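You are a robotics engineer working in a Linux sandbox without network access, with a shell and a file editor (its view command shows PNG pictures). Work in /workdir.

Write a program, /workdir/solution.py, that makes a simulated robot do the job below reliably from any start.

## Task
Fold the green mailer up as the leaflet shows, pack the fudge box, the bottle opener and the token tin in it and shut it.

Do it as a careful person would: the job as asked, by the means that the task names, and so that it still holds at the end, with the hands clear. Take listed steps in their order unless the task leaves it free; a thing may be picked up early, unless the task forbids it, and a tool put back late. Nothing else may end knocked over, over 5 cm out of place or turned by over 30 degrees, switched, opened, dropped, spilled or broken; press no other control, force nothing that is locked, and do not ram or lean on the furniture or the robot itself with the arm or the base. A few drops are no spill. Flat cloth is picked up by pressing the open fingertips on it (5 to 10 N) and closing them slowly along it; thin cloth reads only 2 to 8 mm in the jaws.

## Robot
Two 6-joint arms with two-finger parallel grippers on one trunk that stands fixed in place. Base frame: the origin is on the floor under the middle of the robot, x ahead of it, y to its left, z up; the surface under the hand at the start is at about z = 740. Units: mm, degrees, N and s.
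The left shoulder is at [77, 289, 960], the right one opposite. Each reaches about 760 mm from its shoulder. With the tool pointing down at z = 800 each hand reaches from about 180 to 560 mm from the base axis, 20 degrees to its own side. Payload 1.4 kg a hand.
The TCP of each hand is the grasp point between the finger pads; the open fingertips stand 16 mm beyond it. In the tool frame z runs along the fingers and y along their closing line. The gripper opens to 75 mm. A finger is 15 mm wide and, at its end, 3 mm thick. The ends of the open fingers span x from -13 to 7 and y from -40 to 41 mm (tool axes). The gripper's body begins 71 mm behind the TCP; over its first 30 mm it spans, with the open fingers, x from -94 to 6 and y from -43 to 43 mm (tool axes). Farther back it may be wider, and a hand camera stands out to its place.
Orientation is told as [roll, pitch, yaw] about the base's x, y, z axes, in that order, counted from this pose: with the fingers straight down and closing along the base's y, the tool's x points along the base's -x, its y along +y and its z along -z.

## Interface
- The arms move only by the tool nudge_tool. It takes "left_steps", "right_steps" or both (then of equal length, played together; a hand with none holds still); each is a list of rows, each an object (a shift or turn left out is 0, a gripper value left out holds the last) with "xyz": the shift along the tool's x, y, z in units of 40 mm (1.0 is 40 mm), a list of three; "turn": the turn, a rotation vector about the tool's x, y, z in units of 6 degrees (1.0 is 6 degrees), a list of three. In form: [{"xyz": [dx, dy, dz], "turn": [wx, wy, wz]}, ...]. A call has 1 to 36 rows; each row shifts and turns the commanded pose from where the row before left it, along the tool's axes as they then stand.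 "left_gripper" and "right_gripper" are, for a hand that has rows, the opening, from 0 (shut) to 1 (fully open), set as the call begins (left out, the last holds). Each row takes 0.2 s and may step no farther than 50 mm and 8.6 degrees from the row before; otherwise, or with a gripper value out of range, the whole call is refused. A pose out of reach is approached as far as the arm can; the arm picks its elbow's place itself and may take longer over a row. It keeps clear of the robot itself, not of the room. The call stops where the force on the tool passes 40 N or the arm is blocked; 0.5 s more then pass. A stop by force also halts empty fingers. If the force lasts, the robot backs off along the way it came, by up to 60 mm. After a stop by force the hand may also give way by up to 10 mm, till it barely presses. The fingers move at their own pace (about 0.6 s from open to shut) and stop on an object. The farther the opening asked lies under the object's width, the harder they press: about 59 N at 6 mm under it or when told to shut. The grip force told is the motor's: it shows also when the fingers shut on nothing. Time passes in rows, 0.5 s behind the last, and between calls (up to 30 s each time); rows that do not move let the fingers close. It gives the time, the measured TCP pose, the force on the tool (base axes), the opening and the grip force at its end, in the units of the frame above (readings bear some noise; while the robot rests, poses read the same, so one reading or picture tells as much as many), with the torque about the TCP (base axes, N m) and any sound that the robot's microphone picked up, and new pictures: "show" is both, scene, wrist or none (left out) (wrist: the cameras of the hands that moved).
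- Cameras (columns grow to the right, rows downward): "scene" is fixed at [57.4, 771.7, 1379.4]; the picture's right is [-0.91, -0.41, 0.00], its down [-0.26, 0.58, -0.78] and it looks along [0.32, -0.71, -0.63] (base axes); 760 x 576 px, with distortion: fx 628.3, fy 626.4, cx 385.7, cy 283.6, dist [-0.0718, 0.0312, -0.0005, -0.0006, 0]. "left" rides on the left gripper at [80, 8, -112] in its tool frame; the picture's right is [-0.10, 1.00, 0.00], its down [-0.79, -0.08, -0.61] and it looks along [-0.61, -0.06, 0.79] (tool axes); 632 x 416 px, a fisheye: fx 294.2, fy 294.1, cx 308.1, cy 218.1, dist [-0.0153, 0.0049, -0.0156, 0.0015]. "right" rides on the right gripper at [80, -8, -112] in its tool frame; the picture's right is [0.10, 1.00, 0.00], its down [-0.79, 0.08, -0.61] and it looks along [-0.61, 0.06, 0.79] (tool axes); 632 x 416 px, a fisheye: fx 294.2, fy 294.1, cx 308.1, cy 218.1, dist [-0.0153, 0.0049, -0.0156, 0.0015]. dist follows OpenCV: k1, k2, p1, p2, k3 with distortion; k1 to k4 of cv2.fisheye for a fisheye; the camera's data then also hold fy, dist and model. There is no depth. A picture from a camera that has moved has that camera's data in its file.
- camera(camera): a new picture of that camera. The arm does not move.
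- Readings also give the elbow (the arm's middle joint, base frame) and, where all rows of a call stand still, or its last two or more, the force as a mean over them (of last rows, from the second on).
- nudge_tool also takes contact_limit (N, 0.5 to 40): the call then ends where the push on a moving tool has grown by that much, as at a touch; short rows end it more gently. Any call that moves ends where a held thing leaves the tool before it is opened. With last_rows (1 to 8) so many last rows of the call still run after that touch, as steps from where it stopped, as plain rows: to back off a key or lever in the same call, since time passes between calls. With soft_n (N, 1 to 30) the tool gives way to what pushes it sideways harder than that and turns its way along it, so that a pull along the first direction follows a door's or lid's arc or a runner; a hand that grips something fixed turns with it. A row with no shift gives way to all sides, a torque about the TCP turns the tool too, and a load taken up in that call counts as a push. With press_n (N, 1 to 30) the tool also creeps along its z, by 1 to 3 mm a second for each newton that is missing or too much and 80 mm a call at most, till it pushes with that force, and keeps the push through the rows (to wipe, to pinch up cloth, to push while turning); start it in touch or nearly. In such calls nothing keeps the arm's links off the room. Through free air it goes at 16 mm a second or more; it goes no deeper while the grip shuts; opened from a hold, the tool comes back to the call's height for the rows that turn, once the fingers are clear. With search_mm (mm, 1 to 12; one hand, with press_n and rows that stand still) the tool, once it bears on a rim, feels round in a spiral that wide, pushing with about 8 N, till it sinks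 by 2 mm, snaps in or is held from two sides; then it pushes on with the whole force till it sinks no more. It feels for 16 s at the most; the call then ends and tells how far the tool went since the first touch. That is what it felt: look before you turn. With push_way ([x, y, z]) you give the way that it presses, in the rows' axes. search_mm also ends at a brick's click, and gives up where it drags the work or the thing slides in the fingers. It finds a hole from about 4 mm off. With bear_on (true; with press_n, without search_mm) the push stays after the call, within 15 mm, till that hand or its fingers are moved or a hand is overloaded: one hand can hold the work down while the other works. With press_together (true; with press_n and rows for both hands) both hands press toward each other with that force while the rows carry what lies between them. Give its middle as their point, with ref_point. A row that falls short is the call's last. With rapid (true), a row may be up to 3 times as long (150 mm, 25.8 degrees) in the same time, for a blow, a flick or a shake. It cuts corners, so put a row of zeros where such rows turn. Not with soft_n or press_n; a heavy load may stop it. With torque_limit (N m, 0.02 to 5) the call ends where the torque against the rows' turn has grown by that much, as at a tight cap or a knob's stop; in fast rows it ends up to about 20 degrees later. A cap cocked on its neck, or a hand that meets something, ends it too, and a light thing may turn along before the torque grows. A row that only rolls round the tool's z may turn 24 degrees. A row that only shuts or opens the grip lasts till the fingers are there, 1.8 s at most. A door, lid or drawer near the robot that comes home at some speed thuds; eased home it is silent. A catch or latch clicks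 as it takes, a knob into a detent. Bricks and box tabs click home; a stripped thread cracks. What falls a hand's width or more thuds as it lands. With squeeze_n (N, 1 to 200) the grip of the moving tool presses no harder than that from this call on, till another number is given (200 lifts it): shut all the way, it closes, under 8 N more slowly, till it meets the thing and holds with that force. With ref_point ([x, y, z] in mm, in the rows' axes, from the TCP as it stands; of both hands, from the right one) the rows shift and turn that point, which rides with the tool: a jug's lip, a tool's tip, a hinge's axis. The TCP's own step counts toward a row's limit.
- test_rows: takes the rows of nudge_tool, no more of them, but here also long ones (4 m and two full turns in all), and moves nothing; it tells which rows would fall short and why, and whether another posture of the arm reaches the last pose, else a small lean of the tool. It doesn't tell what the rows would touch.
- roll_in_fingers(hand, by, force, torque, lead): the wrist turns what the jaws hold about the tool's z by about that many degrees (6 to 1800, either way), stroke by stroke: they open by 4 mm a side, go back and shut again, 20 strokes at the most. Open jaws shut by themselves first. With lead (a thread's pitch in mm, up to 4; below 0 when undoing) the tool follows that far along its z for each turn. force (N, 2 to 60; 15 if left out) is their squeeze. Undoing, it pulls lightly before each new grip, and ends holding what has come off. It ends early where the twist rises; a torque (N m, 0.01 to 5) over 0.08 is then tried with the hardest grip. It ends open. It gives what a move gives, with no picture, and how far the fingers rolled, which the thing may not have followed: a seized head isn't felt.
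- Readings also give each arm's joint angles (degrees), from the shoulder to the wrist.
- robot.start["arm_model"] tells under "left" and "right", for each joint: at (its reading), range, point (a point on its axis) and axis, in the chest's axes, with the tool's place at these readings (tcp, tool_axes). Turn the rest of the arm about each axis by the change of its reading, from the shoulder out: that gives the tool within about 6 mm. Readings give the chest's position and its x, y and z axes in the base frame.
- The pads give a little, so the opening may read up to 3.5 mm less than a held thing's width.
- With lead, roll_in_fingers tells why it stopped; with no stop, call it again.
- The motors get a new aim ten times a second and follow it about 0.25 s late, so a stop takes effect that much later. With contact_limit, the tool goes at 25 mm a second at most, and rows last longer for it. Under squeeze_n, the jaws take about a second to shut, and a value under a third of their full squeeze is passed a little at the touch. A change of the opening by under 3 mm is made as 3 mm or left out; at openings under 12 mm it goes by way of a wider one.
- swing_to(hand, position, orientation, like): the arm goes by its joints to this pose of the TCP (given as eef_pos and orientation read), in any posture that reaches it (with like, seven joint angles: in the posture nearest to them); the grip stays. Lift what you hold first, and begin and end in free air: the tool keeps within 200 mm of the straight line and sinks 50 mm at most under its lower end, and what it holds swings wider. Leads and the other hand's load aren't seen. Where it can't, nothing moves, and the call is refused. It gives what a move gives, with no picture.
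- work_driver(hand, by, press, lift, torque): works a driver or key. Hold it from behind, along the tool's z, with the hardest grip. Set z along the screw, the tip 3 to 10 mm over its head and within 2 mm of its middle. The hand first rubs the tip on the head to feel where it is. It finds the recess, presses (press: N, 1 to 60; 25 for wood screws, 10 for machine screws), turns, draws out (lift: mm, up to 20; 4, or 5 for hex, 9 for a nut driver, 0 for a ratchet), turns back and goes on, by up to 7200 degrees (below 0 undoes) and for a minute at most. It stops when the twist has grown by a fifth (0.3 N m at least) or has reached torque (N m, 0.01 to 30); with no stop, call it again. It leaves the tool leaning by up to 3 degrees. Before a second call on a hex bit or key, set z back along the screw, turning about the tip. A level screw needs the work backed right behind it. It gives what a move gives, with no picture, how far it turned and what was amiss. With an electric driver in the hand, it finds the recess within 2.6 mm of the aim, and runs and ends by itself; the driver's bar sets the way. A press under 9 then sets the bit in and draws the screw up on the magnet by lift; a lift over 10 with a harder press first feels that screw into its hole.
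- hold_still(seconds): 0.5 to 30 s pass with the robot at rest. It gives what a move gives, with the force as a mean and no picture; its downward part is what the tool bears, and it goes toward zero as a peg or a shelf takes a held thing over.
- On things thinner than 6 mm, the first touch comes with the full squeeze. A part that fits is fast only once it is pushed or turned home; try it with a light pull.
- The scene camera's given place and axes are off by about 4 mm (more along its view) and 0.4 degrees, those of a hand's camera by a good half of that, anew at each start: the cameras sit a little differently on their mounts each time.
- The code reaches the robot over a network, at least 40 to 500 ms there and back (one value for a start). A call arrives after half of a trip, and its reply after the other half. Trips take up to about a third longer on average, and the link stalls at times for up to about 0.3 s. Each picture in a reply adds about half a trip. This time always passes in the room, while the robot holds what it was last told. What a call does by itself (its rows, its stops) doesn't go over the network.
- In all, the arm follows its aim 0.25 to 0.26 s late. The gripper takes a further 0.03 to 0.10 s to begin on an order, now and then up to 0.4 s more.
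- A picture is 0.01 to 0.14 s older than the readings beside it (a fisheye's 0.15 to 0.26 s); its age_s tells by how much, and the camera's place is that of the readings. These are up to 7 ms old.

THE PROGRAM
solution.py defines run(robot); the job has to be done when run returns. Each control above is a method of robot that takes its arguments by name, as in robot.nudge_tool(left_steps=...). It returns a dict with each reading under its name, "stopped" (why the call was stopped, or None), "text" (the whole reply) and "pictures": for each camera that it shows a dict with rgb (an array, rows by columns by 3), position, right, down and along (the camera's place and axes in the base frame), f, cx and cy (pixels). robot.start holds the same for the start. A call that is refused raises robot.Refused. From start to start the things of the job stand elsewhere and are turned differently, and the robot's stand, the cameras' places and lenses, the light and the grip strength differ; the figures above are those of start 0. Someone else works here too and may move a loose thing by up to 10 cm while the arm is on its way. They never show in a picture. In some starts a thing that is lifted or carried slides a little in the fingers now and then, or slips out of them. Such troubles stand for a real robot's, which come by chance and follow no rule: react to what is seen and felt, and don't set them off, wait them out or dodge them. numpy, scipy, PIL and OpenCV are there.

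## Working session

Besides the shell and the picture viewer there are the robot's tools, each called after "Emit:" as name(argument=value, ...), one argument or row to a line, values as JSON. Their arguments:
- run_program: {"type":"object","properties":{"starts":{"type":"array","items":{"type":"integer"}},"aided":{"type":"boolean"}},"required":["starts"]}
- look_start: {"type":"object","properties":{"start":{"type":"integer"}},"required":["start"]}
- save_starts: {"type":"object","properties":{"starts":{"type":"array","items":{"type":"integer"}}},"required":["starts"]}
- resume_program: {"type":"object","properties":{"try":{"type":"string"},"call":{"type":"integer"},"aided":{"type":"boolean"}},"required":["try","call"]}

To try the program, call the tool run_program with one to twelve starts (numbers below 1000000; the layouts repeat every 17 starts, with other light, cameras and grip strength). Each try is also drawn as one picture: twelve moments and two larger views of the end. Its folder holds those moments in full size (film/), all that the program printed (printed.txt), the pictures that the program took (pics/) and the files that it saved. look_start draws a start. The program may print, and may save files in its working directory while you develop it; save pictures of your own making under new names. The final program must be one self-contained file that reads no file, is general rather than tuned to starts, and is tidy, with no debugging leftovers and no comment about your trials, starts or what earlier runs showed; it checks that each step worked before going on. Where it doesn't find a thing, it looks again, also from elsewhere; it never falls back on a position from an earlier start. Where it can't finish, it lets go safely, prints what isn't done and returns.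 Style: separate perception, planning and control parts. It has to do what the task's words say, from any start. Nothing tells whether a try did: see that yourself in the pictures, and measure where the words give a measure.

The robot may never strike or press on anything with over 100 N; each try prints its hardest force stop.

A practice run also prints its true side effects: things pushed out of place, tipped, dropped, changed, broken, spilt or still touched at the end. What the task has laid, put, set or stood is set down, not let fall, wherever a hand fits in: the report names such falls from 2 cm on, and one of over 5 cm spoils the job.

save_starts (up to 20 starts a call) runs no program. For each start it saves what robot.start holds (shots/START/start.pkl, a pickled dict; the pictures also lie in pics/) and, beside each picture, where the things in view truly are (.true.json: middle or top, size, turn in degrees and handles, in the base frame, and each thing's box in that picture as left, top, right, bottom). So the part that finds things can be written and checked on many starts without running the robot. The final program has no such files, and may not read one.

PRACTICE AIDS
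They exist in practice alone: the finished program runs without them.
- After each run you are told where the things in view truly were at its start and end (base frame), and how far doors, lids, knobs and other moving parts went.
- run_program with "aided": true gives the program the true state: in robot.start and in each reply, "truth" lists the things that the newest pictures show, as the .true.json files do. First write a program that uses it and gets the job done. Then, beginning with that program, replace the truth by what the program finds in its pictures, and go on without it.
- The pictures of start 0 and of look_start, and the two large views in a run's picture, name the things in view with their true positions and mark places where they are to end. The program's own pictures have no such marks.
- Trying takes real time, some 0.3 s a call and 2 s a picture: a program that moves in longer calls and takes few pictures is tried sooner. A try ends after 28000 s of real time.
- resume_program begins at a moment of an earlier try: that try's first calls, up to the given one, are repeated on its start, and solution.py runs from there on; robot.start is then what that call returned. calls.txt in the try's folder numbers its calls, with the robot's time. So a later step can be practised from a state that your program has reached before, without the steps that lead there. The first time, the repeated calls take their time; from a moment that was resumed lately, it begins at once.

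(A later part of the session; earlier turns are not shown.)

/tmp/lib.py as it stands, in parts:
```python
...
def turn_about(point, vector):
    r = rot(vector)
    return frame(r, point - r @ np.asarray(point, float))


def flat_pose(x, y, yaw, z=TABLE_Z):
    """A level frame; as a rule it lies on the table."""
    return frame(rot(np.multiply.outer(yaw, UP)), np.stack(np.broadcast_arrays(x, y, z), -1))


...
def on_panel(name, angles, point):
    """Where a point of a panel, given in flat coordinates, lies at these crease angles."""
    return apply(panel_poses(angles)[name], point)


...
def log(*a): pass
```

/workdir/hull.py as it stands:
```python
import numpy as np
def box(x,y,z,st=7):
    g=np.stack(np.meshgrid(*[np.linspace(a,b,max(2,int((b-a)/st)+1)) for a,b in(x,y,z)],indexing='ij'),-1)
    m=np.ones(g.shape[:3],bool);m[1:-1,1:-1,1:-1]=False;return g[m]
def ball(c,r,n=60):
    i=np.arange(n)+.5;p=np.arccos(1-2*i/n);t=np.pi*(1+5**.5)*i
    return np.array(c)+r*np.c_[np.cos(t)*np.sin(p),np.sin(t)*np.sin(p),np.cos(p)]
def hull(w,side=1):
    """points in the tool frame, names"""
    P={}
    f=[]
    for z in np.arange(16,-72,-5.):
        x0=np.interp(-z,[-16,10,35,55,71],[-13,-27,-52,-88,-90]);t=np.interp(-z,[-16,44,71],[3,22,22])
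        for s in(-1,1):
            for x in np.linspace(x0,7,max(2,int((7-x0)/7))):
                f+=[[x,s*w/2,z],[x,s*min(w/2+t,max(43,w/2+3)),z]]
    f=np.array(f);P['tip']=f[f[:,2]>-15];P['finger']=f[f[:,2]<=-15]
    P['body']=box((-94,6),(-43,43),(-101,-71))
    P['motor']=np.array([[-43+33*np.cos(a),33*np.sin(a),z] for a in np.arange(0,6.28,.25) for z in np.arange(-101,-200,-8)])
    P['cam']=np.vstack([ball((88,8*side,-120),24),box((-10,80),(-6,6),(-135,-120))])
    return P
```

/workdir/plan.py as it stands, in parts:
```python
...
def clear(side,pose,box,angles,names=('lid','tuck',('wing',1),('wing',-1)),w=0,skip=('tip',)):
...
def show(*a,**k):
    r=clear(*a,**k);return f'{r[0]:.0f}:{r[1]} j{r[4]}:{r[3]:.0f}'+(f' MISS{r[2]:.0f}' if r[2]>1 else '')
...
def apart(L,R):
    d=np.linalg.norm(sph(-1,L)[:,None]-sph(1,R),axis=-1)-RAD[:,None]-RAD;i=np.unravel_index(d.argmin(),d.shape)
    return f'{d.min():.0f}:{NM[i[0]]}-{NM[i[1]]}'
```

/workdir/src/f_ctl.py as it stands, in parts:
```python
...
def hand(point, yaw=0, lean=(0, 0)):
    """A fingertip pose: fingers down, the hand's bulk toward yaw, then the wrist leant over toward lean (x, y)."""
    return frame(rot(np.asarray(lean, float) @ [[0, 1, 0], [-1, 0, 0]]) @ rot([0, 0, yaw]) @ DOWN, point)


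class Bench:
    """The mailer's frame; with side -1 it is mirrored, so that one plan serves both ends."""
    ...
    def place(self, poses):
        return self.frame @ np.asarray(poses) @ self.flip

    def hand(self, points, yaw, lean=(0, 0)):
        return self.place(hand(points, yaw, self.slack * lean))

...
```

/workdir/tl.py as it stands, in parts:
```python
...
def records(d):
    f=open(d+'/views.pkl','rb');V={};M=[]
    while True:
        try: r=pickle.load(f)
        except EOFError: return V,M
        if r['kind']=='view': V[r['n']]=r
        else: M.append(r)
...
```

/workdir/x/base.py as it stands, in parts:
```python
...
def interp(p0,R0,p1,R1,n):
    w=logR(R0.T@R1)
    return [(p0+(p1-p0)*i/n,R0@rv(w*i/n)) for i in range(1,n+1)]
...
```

```bash
cd /workdir && for s in 56 61 62 76; do echo "### $s"; ./sg 050_start$s 02 04 "front,tuck flap" | grep -E "==|landed|gathered|tilted|pinched|SEEN" | sed -E 's/ F \[.*\] / /;s/ lag \[[^]]*\]//' | cut -c1-80 | tr '\n' '|' | sed 's/|==/\n==/g;s/SEEN/\n   SEEN/g' | cut -c1-420; echo; ./sg 050_start$s 04 05 "M" | grep -E "holder|pushed" | cut -c1-120; done
```

```text
### 56
== 02 loosen the front wall 243.9|254.7 landed [30.2 -89.9 4.9] w 74.6 |255.8 gathered [29.3 -88.9 4.8] w 66.9 |261.4 tilted [32.1 -84.5 18.2] w 62 front=28.3|268.3 tilted [32.6 -80.6 23.9] w 61.4 front=45.3|271.9 pinched [29.5 -110 81.4] w 75 front=18.0|275.1 
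   SEEN [424.9 -7.8] -3 front:17
== 03 loosen the tuck 275.1|285.8 landed [2 262.9 5.2] w 74.9 |287.2 gathered [1.2 263.2 5.3] w 66.1 |297.2 tilted [0.3 256.2 19.4] w 60.7 front=18 tuck=7.1|308.3 tilted [1.2 253.4 24] w 58.6 tuck=50.3|311.9 pinched [-2.3 281 82.6] w 74.6 tuck=21.0|315.1 
   SEEN [424.7 -4.3] -3 tuck:21
== 04 raise the back wall 315.1|

334.9 pushed [7.7 15.7 43.7] lag [-7.7 6.3 -5.5] w 0 F [11 18] 
345.6 pushed [-2.8 81 51.2] lag [2.8 -0 -2.6] w 0 F [1 20] 
348.4 holder up [12.5 -31 26.8] lag [-0.5 -1 0.2] w 14 F [5 5] M=[425 -7 741 -3 0]
350.2 holder off [10.2 -135.7 77.9] lag [1.8 3.7 -0.9] w 14 F [6 3] 
### 61
== 02 loosen the front wall 247.5|256.4 landed [30.4 -88.2 4.5] w 74.9 |257.8 gathered [29.9 -88.6 4.4] w 67.3 |263.5 tilted [31.9 -84.8 17.8] w 58.5 front=5.7|270 tilted [25.5 -83 23.8] w 60.7 front=5.7|273.5 pinched [28.1 -109.4 82.7] w 74.5 |276.7 
   SEEN [422.7 -5.3] -5.7 front:4|286.9 landed [31.4 -89.4 4.7] w 75.1 |288.4 gathered [30.9 -89.4 4.5] w 66.8 |293.5 tilted [33.1 -85.6 18.7] w 61 front=34.1|300.1 tilted [33.8 -81.8 23.7] w 60.5 front=15.9|303.3 pinched [30.9 -111.1 80.8] w 75.1 |306.5 
   SEEN [422.2 -7.3] -5.5 front:15
== 03 loosen the tuck 306.5|316.5 landed [0.6 263 5.1] w 74.9 |317.8 gathered [-0 264.8 5.2] w 65.3 |323.4 tilted [-1.1 260.2 17.8] w 57.1 tuck=3.0|330.1 tilted [-1.2 256.3 23.3] w 58 tuck=3.9|333.6 pinched [-2.9 279.8 82.9] w 74.9 |336.8 
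   SEEN [421.9 -4.2] -5.3 tuck:4|346.9 landed [1.5 263.7 5.5] w 74.5 |348.3 gathered [1.1 263.8 5.4] w 66.4 |353.9 tilted [-0.2 259.5 18.3] w 59.4 tuck=31.7|361.1 tilted [-0.5 254.7 23.7] w 59.6 tuck=11.7|364.5 pinched [-0.3 283 84.5] w 75.1 |367.6 
   SEEN [422.3 -1.5] -5.4 tuck:11
== 04 raise the back wall 367.6|

386.1 pushed [6.3 15.5 42.5] lag [-6.3 6.6 -4.3] w 0 F [11 19] 
396.2 pushed [-0 80.3 49.5] lag [0 0.7 -0.8] w 0 F [5 18] 
398.9 holder up [15.7 -31.9 23.2] lag [-3.7 -0.1 3.8] w 14 F [7 6] M=[425 -2 741 -6 0]
400.6 holder off [11 -135.9 72.9] lag [1 3.9 4.1] w 14 F [6 3] 
### 62
== 02 loosen the front wall 276.5|284.1 landed [29.8 -89.3 5.4] w 74.8 |285.1 gathered [29.3 -88.6 5.4] w 67.3 |294.4 tilted [31.1 -83.6 19.4] w 59.2 front=9.0|300.4 tilted [25.3 -81.2 24.2] w 60.2 front=7.9|303.5 pinched [25.9 -108.6 83.8] w 75.1 |306.5 
   SEEN [425.2 -8.2] -4.3 front:8|312.9 landed [29.4 -89.4 5.5] w 75.1 |314.1 gathered [28.7 -88.9 5.6] w 67.3 |323.6 tilted [30.6 -84.8 19.3] w 61.2 front=36.7|329.7 tilted [30.8 -80.9 24.9] w 61.2 front=46.5|332.8 pinched [25.5 -107.6 81.1] w 75.1 front=18.6|335.8 
   SEEN [425.7 -9.4] -4.2 front:18
== 03 loosen the tuck 335.8|344.3 landed [0.6 262.6 5.1] w 74.8 |345.5 gathered [-0.4 262.3 5.3] w 64.9 front=18.5|355 tilted [-1.1 257.4 18.5] w 59.8 tuck=30.7|361.2 tilted [-1.1 252.7 22.7] w 57.8 tuck=51.3|364.3 pinched [-4.5 278.3 83.8] w 74.8 tuck=21.0|367.3 
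   SEEN [424.8 -7.9] -4.1 tuck:21
== 04 raise the back wall 367.3|

384.9 pushed [9 16.6 43.2] lag [-9 5.4 -5] w 0 F [12 18] 
393.8 pushed [-2.2 80.5 49.7] lag [2.2 0.5 -1] w 0 F [1 19] 
396.6 holder up [12.3 -29.2 27.4] lag [-0.3 -2.8 -0.4] w 13.9 F [7 5] M=[425 -6 741 -4 0]
398.4 holder off [9.9 -133.5 77] lag [2.1 1.5 0] w 13.9 F [6 3] 
### 76
== 02 loosen the front wall 234.9|245.7 landed [30.2 -89.3 3.5] w 75 |247 gathered [30.1 -88.3 3.8] w 67.2 |257.1 tilted [30.9 -83.2 18.5] w 63.9 front=29.7|264.2 tilted [31.9 -81.3 23.5] w 60.5 front=47.1|267.8 pinched [29.4 -106.3 83.1] w 74.6 front=19.0|270.9 
   SEEN [384.9 0.9] 3.7 front:17
== 03 loosen the tuck 270.9|282 landed [2.3 263.3 5.3] w 74.8 |283.4 gathered [2.2 264.1 5.4] w 65.6 |288.9 tilted [3.5 260.1 19.4] w 60.2 front=19 tuck=30.8|296.2 tilted [3.1 255.9 24.7] w 58.8 tuck=49.2|299.7 pinched [-0.2 284.3 83] w 74.6 tuck=20.4|302.5 
   SEEN [385.8 5.1] 3.9 tuck:21
== 04 raise the back wall 302.5|

322.7 pushed [10.4 16 44.2] lag [-10.4 6.1 -6] w 0 F [13 20] 
333.8 pushed [0.8 80.5 44.2] lag [-0.8 0.6 4.4] w 0 F [1 21] 
336.6 holder up [10.5 -29.9 26.3] lag [1.5 -2.1 0.7] w 13.9 F [4 5] M=[392 -6 757 3 7]
338.4 holder off [7.2 -135.8 74.9] lag [4.8 3.8 2.1] w 13.9 F [4 3] M=[402 -52 741 3 0]
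```

```bash
cd /workdir && cat tl.py; cat > mv.py <<'E'
"""which things moved while untouched: mv.py RUNGLOB"""
import sys;sys.path.insert(0,'/workdir');from tl import *
for d in sorted(glob.glob('/workdir/runs/'+sys.argv[1]+'*')):
    V,M=records(d);last={};out=[]
    for n in sorted(V):
        for t in V[n]['truth'] or []:
            if t['name'] in('green mailer','fudge box','bottle opener','token tin'):
                p=np.array(t['centre'][:2])
                if t['name'] in last and np.linalg.norm(p-last[t['name']])>12 and V[n]['t']<260: out.append(f"{V[n]['t']:.0f}:{t['name'].split()[0]}:{np.linalg.norm(p-last[t['name']]):.0f}")
                last[t['name']]=p
    L=open(d+'/log.txt').read().split('\n')
    print(d[-11:],[l.split()[-1] for l in L if l.startswith('== 00') or l.startswith('== 01')],' '.join(out))
E
python3 mv.py 048; python3 mv.py 049; python3 mv.py 050
```

```text
import sys,pickle,glob,time;sys.path.insert(0,'/tmp')
from lib import *
np.set_printoptions(precision=1,suppress=True,linewidth=170)
COL=np.array([[0,0,0],[60,130,200],[60,160,40],[180,255,255],[255,0,255],[0,0,255],[160,160,160]],np.uint8)
def survey(d):
    S=pickle.load(open(d+'/views.pkl','rb'));T={};V=[];wood={}
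    for s in S:
        for t in s['truth'] or []: T[t['name']]=t
    st=pickle.load(open('shots/0/start.pkl','rb'))
    for s in S[1:]:
        v=View(s['pic']);v.pose=s['pose'];v.arm=s['arm'];wood[v.arm]=v.name_colours(wood.get(v.arm),Arm(v.arm,st).mount,75);V.append(v)
    return V,T
def records(d):
    f=open(d+'/views.pkl','rb');V={};M=[]
    while True:
        try: r=pickle.load(f)
        except EOFError: return V,M
        if r['kind']=='view': V[r['n']]=r
        else: M.append(r)
def view(r):
    v=View(dict(r['pic'],rgb=cv2.imdecode(r['pic']['rgb'],1)));v.pose=r['pose'];v.name_colours(r['wood'],r['mount'],r['width']);return v
def draw(v,box=None,angles=None,lab=False):
    im=np.ascontiguousarray(COL[v.colours] if lab else np.uint8(v.rgb)[...,::-1])
    if box is not None:
        P=panel_poses(angles)
        for (n,p),e in zip(P.items(),EDGES):
            uv=v.project(apply(box@p,np.c_[e,np.full(len(e),1.3)]))[0];cv2.polylines(im,[np.int32(uv*4)],True,(255,0,255),1,cv2.LINE_AA,2)
    return im
def misses(v,box,angles,scale=2):
    s=Silhouette(v);st=np.array([*box[:2,3],yaw_of(box)]+[angles[k] for k in CREASES]);pa,pt,rim,way,m=s.pairs(mailer_poses(st))
    im=draw(v);x0,y0=np.maximum(0,s.rim.min(0)-15).astype(int);x1,y1=(s.rim.max(0)+15).astype(int)
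    im=cv2.resize(np.uint8(np.clip(im*1.4,0,255)),None,fx=scale,fy=scale,interpolation=cv2.INTER_CUBIC);P=panel_poses(angles)
    for (n,p),e in zip(P.items(),EDGES):
        uv=v.project(apply(box@p,np.c_[e,np.full(len(e),1.3)]))[0];cv2.polylines(im,[np.int32((uv+.5)*4*scale)],True,(255,0,255),1,cv2.LINE_AA,2)
    uv=v.project(place_points(mailer_poses(st),pa,pt))[0]
    for a,b,k in zip(uv,rim,m):
        if k>2: cv2.line(im,tuple(np.int32((a+.5)*scale).tolist()),tuple(np.int32((b+.5)*scale).tolist()),(255,255,0),1)
    out=np.zeros((300*scale,320*scale,3),np.uint8);c=im[y0*scale:y1*scale,x0*scale:x1*scale][:300*scale,:320*scale];out[:c.shape[0],:c.shape[1]]=c;return out
048_start36 ['98.9', '174.3'] 124:bottle:97 149:fudge:188 174:token:168 196:green:25 218:green:22 239:green:24
048_start41 ['109.8', '171.8'] 140:token:26 172:fudge:292 197:green:88
048_start46 ['101.6', '157.8'] 131:fudge:202 158:bottle:250 179:green:43 202:green:40
048_start47 ['112.0', '191.4'] 143:bottle:226 166:token:158 191:token:268 217:green:84 242:green:103
049_start52 ['96.6', '143.7'] 120:fudge:243 144:token:244 165:green:43 186:green:44
049_start55 ['96.0', '146.1'] 121:bottle:91 146:fudge:164 167:green:99
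049_start59 ['95.8', '166.1'] 143:fudge:138 166:token:201 187:green:12
049_start60 ['97.5', '172.0'] 123:bottle:92 145:token:60 172:fudge:273 192:green:17 212:green:22 234:green:23
050_start56 ['110.7', '171.1'] 141:bottle:156 171:token:390 196:green:64 222:green:75 244:green:18
050_start61 ['103.6', '155.3'] 130:token:44 155:fudge:254 179:green:45 201:green:29 226:green:38
050_start62 ['92.8', '175.1'] 118:fudge:188 122:bottle:61 151:bottle:155 175:token:221 196:green:42 217:green:27 238:green:52 258:green:30
050_start76 ['109.0', '164.2'] 137:fudge:142 164:token:207 189:green:36
```

```bash
cd /workdir && cp -r src src_050 && cat > /tmp/a.py <<'E'
import sys;sys.path.insert(0,'/workdir')
from plan import *
for bx in (405,430):
  box=flat_pose(bx,0,-90);print('box',bx)
  for side in (1,-1):
    b=Bench(box,side);far=Bench(box,-side)
    A={'back':82,'lid':-6,'tuck':18,'front':83}
    for p,l in (([97,24,33],-44),([97,30,42],-44),([97,29,42],-48),([97,27,40],-48)):
        for back,d in ((82,(0,0,0)),(92,(0,-7,-5))):
            P=b.hand(np.add(p,d),90,(0,l));print(side,p,l,back,show(side,P,box,{**A,'back':back,'lid':0 if back>90 else -6},w=40 if back<90 else 3),end=' | ')
        H=far.hand([46,-20,2],86,(14,-21));print(apart(*((H,P) if side==1 else (P,H))))
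    def straddle(width,tilt,height,out=0):
        toe=np.array([100.5+out,-20,height]);return b.place(turn_about(toe,[0,tilt,0])@hand(toe-[width/2,0,0],90,(0,-16)))
    for name,H in (('base',far.hand([46,-20,2],86,(14,-21))),('base2',far.hand([46,-35,2],86,(14,-30))),('base3',far.hand([52,-20,2],86,(18,-21))),('top',far.hand([94,-15,65],10,(4,-16))),('top2',far.hand([94,-15,65],10,(14,-16)))):
        print(side,name,show(-side,H,box,{**A,'back':88}),[apart(*((H,W) if side==1 else (W,H))) for W in (straddle(47,5,44),straddle(47,0,33),straddle(28,-3,16),straddle(11,-5,18),b.hand([94,-15,65],10,(2,-16)))])
    print('press',show(side,b.hand([94,-15,65],10,(2,-16)),box,{**A,'back':88}))
    for y in (120,128,135):
        print('behind',y,[show(side,b.hand([x,y,z],50,(33,0)),box,{**A,'back':88}) for x,z in((163,30),(123,15))])
E
./mk -16 0 99 nodry; python3 /tmp/a.py
```

```text
box 405
1 [97, 24, 33] -44 82 46:finger-lid j3:46 | 1 [97, 24, 33] -44 92 24:finger-lid j3:45 | 62:bodyB-bodyB
1 [97, 30, 42] -44 82 42:finger-lid j3:48 | 1 [97, 30, 42] -44 92 18:finger-lid j3:46 | 63:bodyB-bodyB
1 [97, 29, 42] -48 82 44:cam-table j3:44 | 1 [97, 29, 42] -48 92 26:finger-lid j3:43 | 63:bodyB-bodyB
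1 [97, 27, 40] -48 82 42:cam-table j3:44 | 1 [97, 27, 40] -48 92 28:finger-lid j3:42 | 63:bodyB-bodyB
1 base 29:finger-lid j3:56 ['58:j5m-j5m', '35:j5m-j5m', '32:j5m-j5m', '34:j5m-j5m', '50:j5m-cam']
1 base2 17:cam-stand j3:45 ['65:bodyB-bodyB', '52:bodyB-bodyB', '50:j5m-j5m', '52:j5m-j5m', '22:j5m-cam']
1 base3 29:finger-lid j3:53 ['71:bodyB-bodyB', '56:j5m-j5m', '53:j5m-j5m', '55:j5m-j5m', '66:j5m-cam']
1 top 53:j5m-tuck j6:11 ['57:cam-bodyB', '50:cam-j5', '47:cam-j5', '49:cam-j5', '-14:cam-cam']
1 top2 63:body-wing j6:14 ['80:cam-bodyB', '71:cam-j5', '70:cam-j5', '72:cam-j5', '12:cam-cam']
press 51:j5m-tuck j6:10
behind 120 ['39:cam-wing j4:33', '7:cam-wing j4:38']
behind 128 ['37:cam-wing j4:30', '1:cam-wing j4:36']
behind 135 ['35:cam-wing j4:28', '0:cam-wing j4:33']
-1 [97, 24, 33] -44 82 46:finger-lid j3:46 | -1 [97, 24, 33] -44 92 24:finger-lid j3:45 | 62:bodyB-bodyB
-1 [97, 30, 42] -44 82 42:finger-lid j3:48 | -1 [97, 30, 42] -44 92 18:finger-lid j3:46 | 63:bodyB-bodyB
-1 [97, 29, 42] -48 82 44:cam-table j3:44 | -1 [97, 29, 42] -48 92 26:finger-lid j3:43 | 63:bodyB-bodyB
-1 [97, 27, 40] -48 82 42:cam-table j3:44 | -1 [97, 27, 40] -48 92 28:finger-lid j3:42 | 63:bodyB-bodyB
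-1 base 29:finger-lid j3:56 ['58:j5m-j5m', '35:j5m-j5m', '32:j5m-j5m', '34:j5m-j5m', '50:cam-j5m']
-1 base2 17:cam-stand j3:45 ['65:bodyB-bodyB', '52:bodyB-bodyB', '50:j5m-j5m', '52:j5m-j5m', '22:cam-j5m']
-1 base3 29:finger-lid j3:53 ['71:bodyB-bodyB', '56:j5m-j5m', '53:j5m-j5m', '55:j5m-j5m', '66:cam-j5m']
-1 top 53:j5m-tuck j6:11 ['57:bodyB-cam', '50:j5-cam', '47:j5-cam', '49:j5-cam', '-14:cam-cam']
-1 top2 63:body-wing j6:14 ['80:bodyB-cam', '71:j5-cam', '70:j5-cam', '72:j5-cam', '12:cam-cam']
press 51:j5m-tuck j6:10
behind 120 ['39:cam-wing j4:33', '8:cam-wing j4:38']
behind 128 ['36:cam-wing j4:30', '0:cam-wing j4:36']
behind 135 ['35:cam-wing j4:28', '0:cam-wing j4:33']
box 430
1 [97, 24, 33] -44 82 46:finger-lid j3:52 | 1 [97, 24, 33] -44 92 24:finger-lid j3:50 | 62:bodyB-bodyB
1 [97, 30, 42] -44 82 42:finger-lid j3:53 | 1 [97, 30, 42] -44 92 18:finger-lid j3:52 | 63:bodyB-bodyB
1 [97, 29, 42] -48 82 44:cam-table j3:49 | 1 [97, 29, 42] -48 92 26:finger-lid j3:48 | 63:bodyB-bodyB
1 [97, 27, 40] -48 82 42:cam-table j3:49 | 1 [97, 27, 40] -48 92 28:finger-lid j3:47 | 63:bodyB-bodyB
1 base 29:finger-lid j3:62 ['58:bodyB-bodyB', '39:j5m-j5m', '36:j5m-j5m', '38:j5m-j5m', '52:j5m-cam']
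1 base2 42:cam-stand j3:50 ['65:bodyB-bodyB', '52:bodyB-bodyB', '53:bodyB-bodyB', '55:j5m-j5m', '25:j5m-cam']
1 base3 29:finger-lid j3:59 ['71:bodyB-bodyB', '58:bodyB-bodyB', '56:j5m-j5m', '58:j5m-j5m', '68:j5m-cam']
1 top 54:j5m-tuck j6:13 ['57:cam-bodyB', '50:cam-j5', '47:cam-j5', '49:cam-j5', '-14:cam-cam']
1 top2 63:body-wing j6:16 ['80:cam-bodyB', '71:cam-j5', '70:cam-j5', '72:cam-j5', '12:cam-cam']
press 51:j5m-tuck j6:12
behind 120 ['39:cam-wing j4:24', '7:cam-wing j4:29']
behind 128 ['37:cam-wing j4:19', '1:cam-wing j4:24']
behind 135 ['35:cam-wing j4:11', '0:cam-wing j3:12']
-1 [97, 24, 33] -44 82 46:finger-lid j3:52 | -1 [97, 24, 33] -44 92 24:finger-lid j3:50 | 62:bodyB-bodyB
-1 [97, 30, 42] -44 82 42:finger-lid j3:53 | -1 [97, 30, 42] -44 92 18:finger-lid j3:51 | 63:bodyB-bodyB
-1 [97, 29, 42] -48 82 44:cam-table j3:49 | -1 [97, 29, 42] -48 92 26:finger-lid j3:48 | 63:bodyB-bodyB
-1 [97, 27, 40] -48 82 42:cam-table j3:49 | -1 [97, 27, 40] -48 92 28:finger-lid j3:47 | 63:bodyB-bodyB
-1 base 29:finger-lid j3:62 ['58:bodyB-bodyB', '39:j5m-j5m', '36:j5m-j5m', '38:j5m-j5m', '52:cam-j5m']
-1 base2 42:cam-stand j3:50 ['65:bodyB-bodyB', '52:bodyB-bodyB', '53:bodyB-bodyB', '55:j5m-j5m', '25:cam-j5m']
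-1 base3 29:finger-lid j3:59 ['71:bodyB-bodyB', '58:bodyB-bodyB', '56:j5m-j5m', '58:j5m-j5m', '68:cam-j5m']
-1 top 54:j5m-tuck j6:13 ['57:bodyB-cam', '50:j5-cam', '47:j5-cam', '49:j5-cam', '-14:cam-cam']
-1 top2 63:body-wing j6:16 ['80:bodyB-cam', '71:j5-cam', '70:j5-cam', '72:j5-cam', '12:cam-cam']
press 51:j5m-tuck j6:12
behind 120 ['39:cam-wing j4:24', '8:cam-wing j4:29']
behind 128 ['36:cam-wing j4:19', '0:cam-wing j4:24']
behind 135 ['35:cam-wing j4:11', '0:cam-wing j3:12']
```

```bash
cd /workdir && cat hull.py && cat > /tmp/a.py <<'E'
import sys;sys.path.insert(0,'/workdir')
from plan import *
side=1;ear=('back ear',1)
for bx in (430,):
  box=flat_pose(bx,0,-90);b=Bench(box,side)
  for yaw,lean in ((50,(33,0)),(50,(40,0)),(60,(40,0)),(65,(42,0)),(70,(45,0)),(40,(36,0)),(60,(40,5)),(30,(30,0))):
    for y in (120,126):
      out=[]
      for p in ((163,y,28),(143,y,20),(123,y,15),(111,107,15)):
        P=b.hand(p,yaw,lean)
        w=min((clear(side,P,box,{'back':k,'lid':l,'tuck':18}) for k,l in((82,-10),(91,-3))),key=lambda r:r[0])
        e=min(clear(side,P,box,{'back':k,ear:a},names=(ear,),skip=('cam','body','motor','boom','j5','j5m','j5n','j4','f1','f2'))[0] for k,a in((82,-43),(88,-35)))
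        out.append(f'{w[0]:.0f}:{w[1]} e{e:.0f} j{w[4]}:{w[3]:.0f}')
      print(yaw,lean,y,' | '.join(out))
E
python3 /tmp/a.py
```

```text
import numpy as np
def box(x,y,z,st=7):
    g=np.stack(np.meshgrid(*[np.linspace(a,b,max(2,int((b-a)/st)+1)) for a,b in(x,y,z)],indexing='ij'),-1)
    m=np.ones(g.shape[:3],bool);m[1:-1,1:-1,1:-1]=False;return g[m]
def ball(c,r,n=60):
    i=np.arange(n)+.5;p=np.arccos(1-2*i/n);t=np.pi*(1+5**.5)*i
    return np.array(c)+r*np.c_[np.cos(t)*np.sin(p),np.sin(t)*np.sin(p),np.cos(p)]
def hull(w,side=1):
    """points in the tool frame, names"""
    P={}
    f=[]
    for z in np.arange(16,-72,-5.):
        x0=np.interp(-z,[-16,10,35,55,71],[-13,-27,-52,-88,-90]);t=np.interp(-z,[-16,44,71],[3,22,22])
        for s in(-1,1):
            for x in np.linspace(x0,7,max(2,int((7-x0)/7))):
                f+=[[x,s*w/2,z],[x,s*min(w/2+t,max(43,w/2+3)),z]]
    f=np.array(f);P['tip']=f[f[:,2]>-15];P['finger']=f[f[:,2]<=-15]
    P['body']=box((-94,6),(-43,43),(-101,-71))
    P['motor']=np.array([[-43+33*np.cos(a),33*np.sin(a),z] for a in np.arange(0,6.28,.25) for z in np.arange(-101,-200,-8)])
    P['cam']=np.vstack([ball((88,8*side,-120),24),box((-10,80),(-6,6),(-135,-120))])
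    return P
50 (33, 0) 120 35:cam-wing e22 j4:24 | 14:cam-wing e14 j4:27 | 3:cam-wing e8 j4:29 | 3:cam-wing e0 j4:35
50 (33, 0) 126 33:cam-wing e22 j4:20 | 13:cam-wing e14 j4:24 | 2:cam-wing e9 j4:26 | 3:cam-wing e0 j4:35
50 (40, 0) 120 35:body-table e21 j4:24 | 27:body-table e13 j4:28 | 10:cam-wing e8 j4:31 | 9:cam-wing e1 j4:37
50 (40, 0) 126 35:body-table e21 j4:20 | 27:body-table e13 j4:25 | 10:cam-wing e8 j4:28 | 9:cam-wing e1 j4:37
60 (40, 0) 120 40:body-table e22 j4:22 | 32:body-table e14 j4:26 | 23:cam-wing e9 j4:29 | 21:cam-wing e2 j4:36
60 (40, 0) 126 40:body-table e22 j4:17 | 32:body-table e14 j4:22 | 20:cam-wing e9 j4:25 | 21:cam-wing e2 j4:36
65 (42, 0) 120 40:body-table e23 j4:21 | 32:body-table e15 j4:25 | 27:body-table e10 j4:28 | 27:body-table e1 j4:36
65 (42, 0) 126 40:body-table e23 j4:14 | 32:body-table e15 j4:20 | 27:body-table e10 j4:24 | 27:body-table e1 j4:36
70 (45, 0) 120 38:body-table e23 j4:19 | 30:body-table e15 j4:24 | 25:body-table e10 j4:28 | 25:body-table e2 j4:36
70 (45, 0) 126 38:body-table e23 j3:12 | 30:body-table e15 j4:18 | 25:body-table e10 j3:23 | 25:body-table e2 j4:36
40 (36, 0) 120 32:cam-wing e21 j4:26 | 11:cam-wing e13 j4:30 | 1:cam-wing e7 j4:32 | 1:cam-wing e0 j4:38
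40 (36, 0) 126 33:cam-wing e21 j4:24 | 12:cam-wing e13 j4:27 | 1:cam-wing e8 j4:30 | 1:cam-wing e0 j4:38
60 (40, 5) 120 35:body-table e21 j4:13 | 27:body-table e13 j4:14 | 20:cam-wing e8 j4:16 | 15:cam-wing e0 j4:18
60 (40, 5) 126 35:body-table e21 j4:16 | 27:body-table e13 j3:2 | 21:cam-wing e8 j4:20 | 15:cam-wing e0 j4:18
30 (30, 0) 120 17:cam-wing e22 j4:28 | 4:cam-wing e14 j4:31 | 2:cam-wing e5 j4:33 | 0:cam-wing e1 j4:38
30 (30, 0) 126 19:cam-wing e22 j4:26 | 3:cam-wing e14 j4:29 | 0:cam-wing e9 j4:31 | 0:cam-wing e1 j4:38
```

```bash
cd /workdir && cat > /tmp/a.py <<'E'
import sys;sys.path.insert(0,'/workdir')
from plan import *
side=1;ear=('back ear',1)
def run(G,bx=415):
  box=flat_pose(bx,0,-90);b=Bench(box,side);G=np.array(G);out=[]
  H=Bench(box,-1).hand([52,-20,2],86,(18,-21))
  for a in (-60,-30,0,12,22,34,45,56,68,90,112,133,146):
    yaw,*lean=[np.interp(a,G[:,0],c) for c in G.T[1:]]
    P=b.hand(on_panel(ear,{'back':88,ear:a},[95+(44 if a<-50 else 33),74,-6]),yaw,lean)
    w=min((clear(side,P,box,{'back':k,'lid':l,'tuck':18}) for k,l in((84,-10),(92,-2))),key=lambda r:r[0])
    out.append(f'{a}: {w[0]:.0f}:{w[1]} j{w[4]}:{w[3]:.0f}')
  print(G.tolist(),apart(H,P));print('   ',' | '.join(out))
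run([[-58,50,33,0],[0,45,33,-3],[45,30,27,-28],[90,22,20,-38],[135,22,20,-38]])
run([[-58,62,41,0],[0,55,40,-5],[45,35,30,-28],[90,22,20,-38],[135,22,20,-38]])
run([[-58,62,41,0],[0,55,41,-8],[45,35,31,-30],[90,22,21,-40],[135,20,20,-40]])
E
python3 /tmp/a.py
```

```text
[[-58, 50, 33, 0], [0, 45, 33, -3], [45, 30, 27, -28], [90, 22, 20, -38], [135, 22, 20, -38]] 68:bodyB-cam
    -60: 5:cam-wing j4:42 | -30: 18:body-wing j4:49 | 0: 11:body-wing j4:55 | 12: 10:body-wing j5:58 | 22: 7:body-wing j6:53 | 34: 14:body-wing j6:47 | 45: 24:body-wing j6:42 | 56: 29:body-wing j6:38 | 68: 34:body-wing j6:35 | 90: 41:body-wing j6:29 | 112: 36:body-wing j6:27 | 133: 28:body-wing j6:26 | 146: 22:body-wing j6:25
[[-58, 62, 41, 0], [0, 55, 40, -5], [45, 35, 30, -28], [90, 22, 20, -38], [135, 22, 20, -38]] 68:bodyB-cam
    -60: 26:cam-wing j4:43 | -30: 18:body-wing j5:48 | 0: 15:body-wing j5:48 | 12: 16:body-wing j5:52 | 22: 12:body-wing j5:55 | 34: 18:body-wing j6:53 | 45: 26:body-wing j6:46 | 56: 30:body-wing j6:42 | 68: 34:body-wing j6:37 | 90: 41:body-wing j6:29 | 112: 36:body-wing j6:27 | 133: 28:body-wing j6:26 | 146: 22:body-wing j6:25
[[-58, 62, 41, 0], [0, 55, 41, -8], [45, 35, 31, -30], [90, 22, 21, -40], [135, 20, 20, -40]] 67:bodyB-cam
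    -60: 26:cam-wing j4:43 | -30: 16:body-wing j5:47 | 0: 17:body-wing j5:48 | 12: 16:body-wing j5:51 | 22: 15:body-wing j5:55 | 34: 22:body-wing j6:53 | 45: 30:body-wing j6:46 | 56: 34:body-wing j6:42 | 68: 38:body-wing j6:37 | 90: 42:body-table j6:29 | 112: 40:body-wing j6:26 | 133: 33:body-wing j6:24 | 146: 27:body-wing j6:23
```

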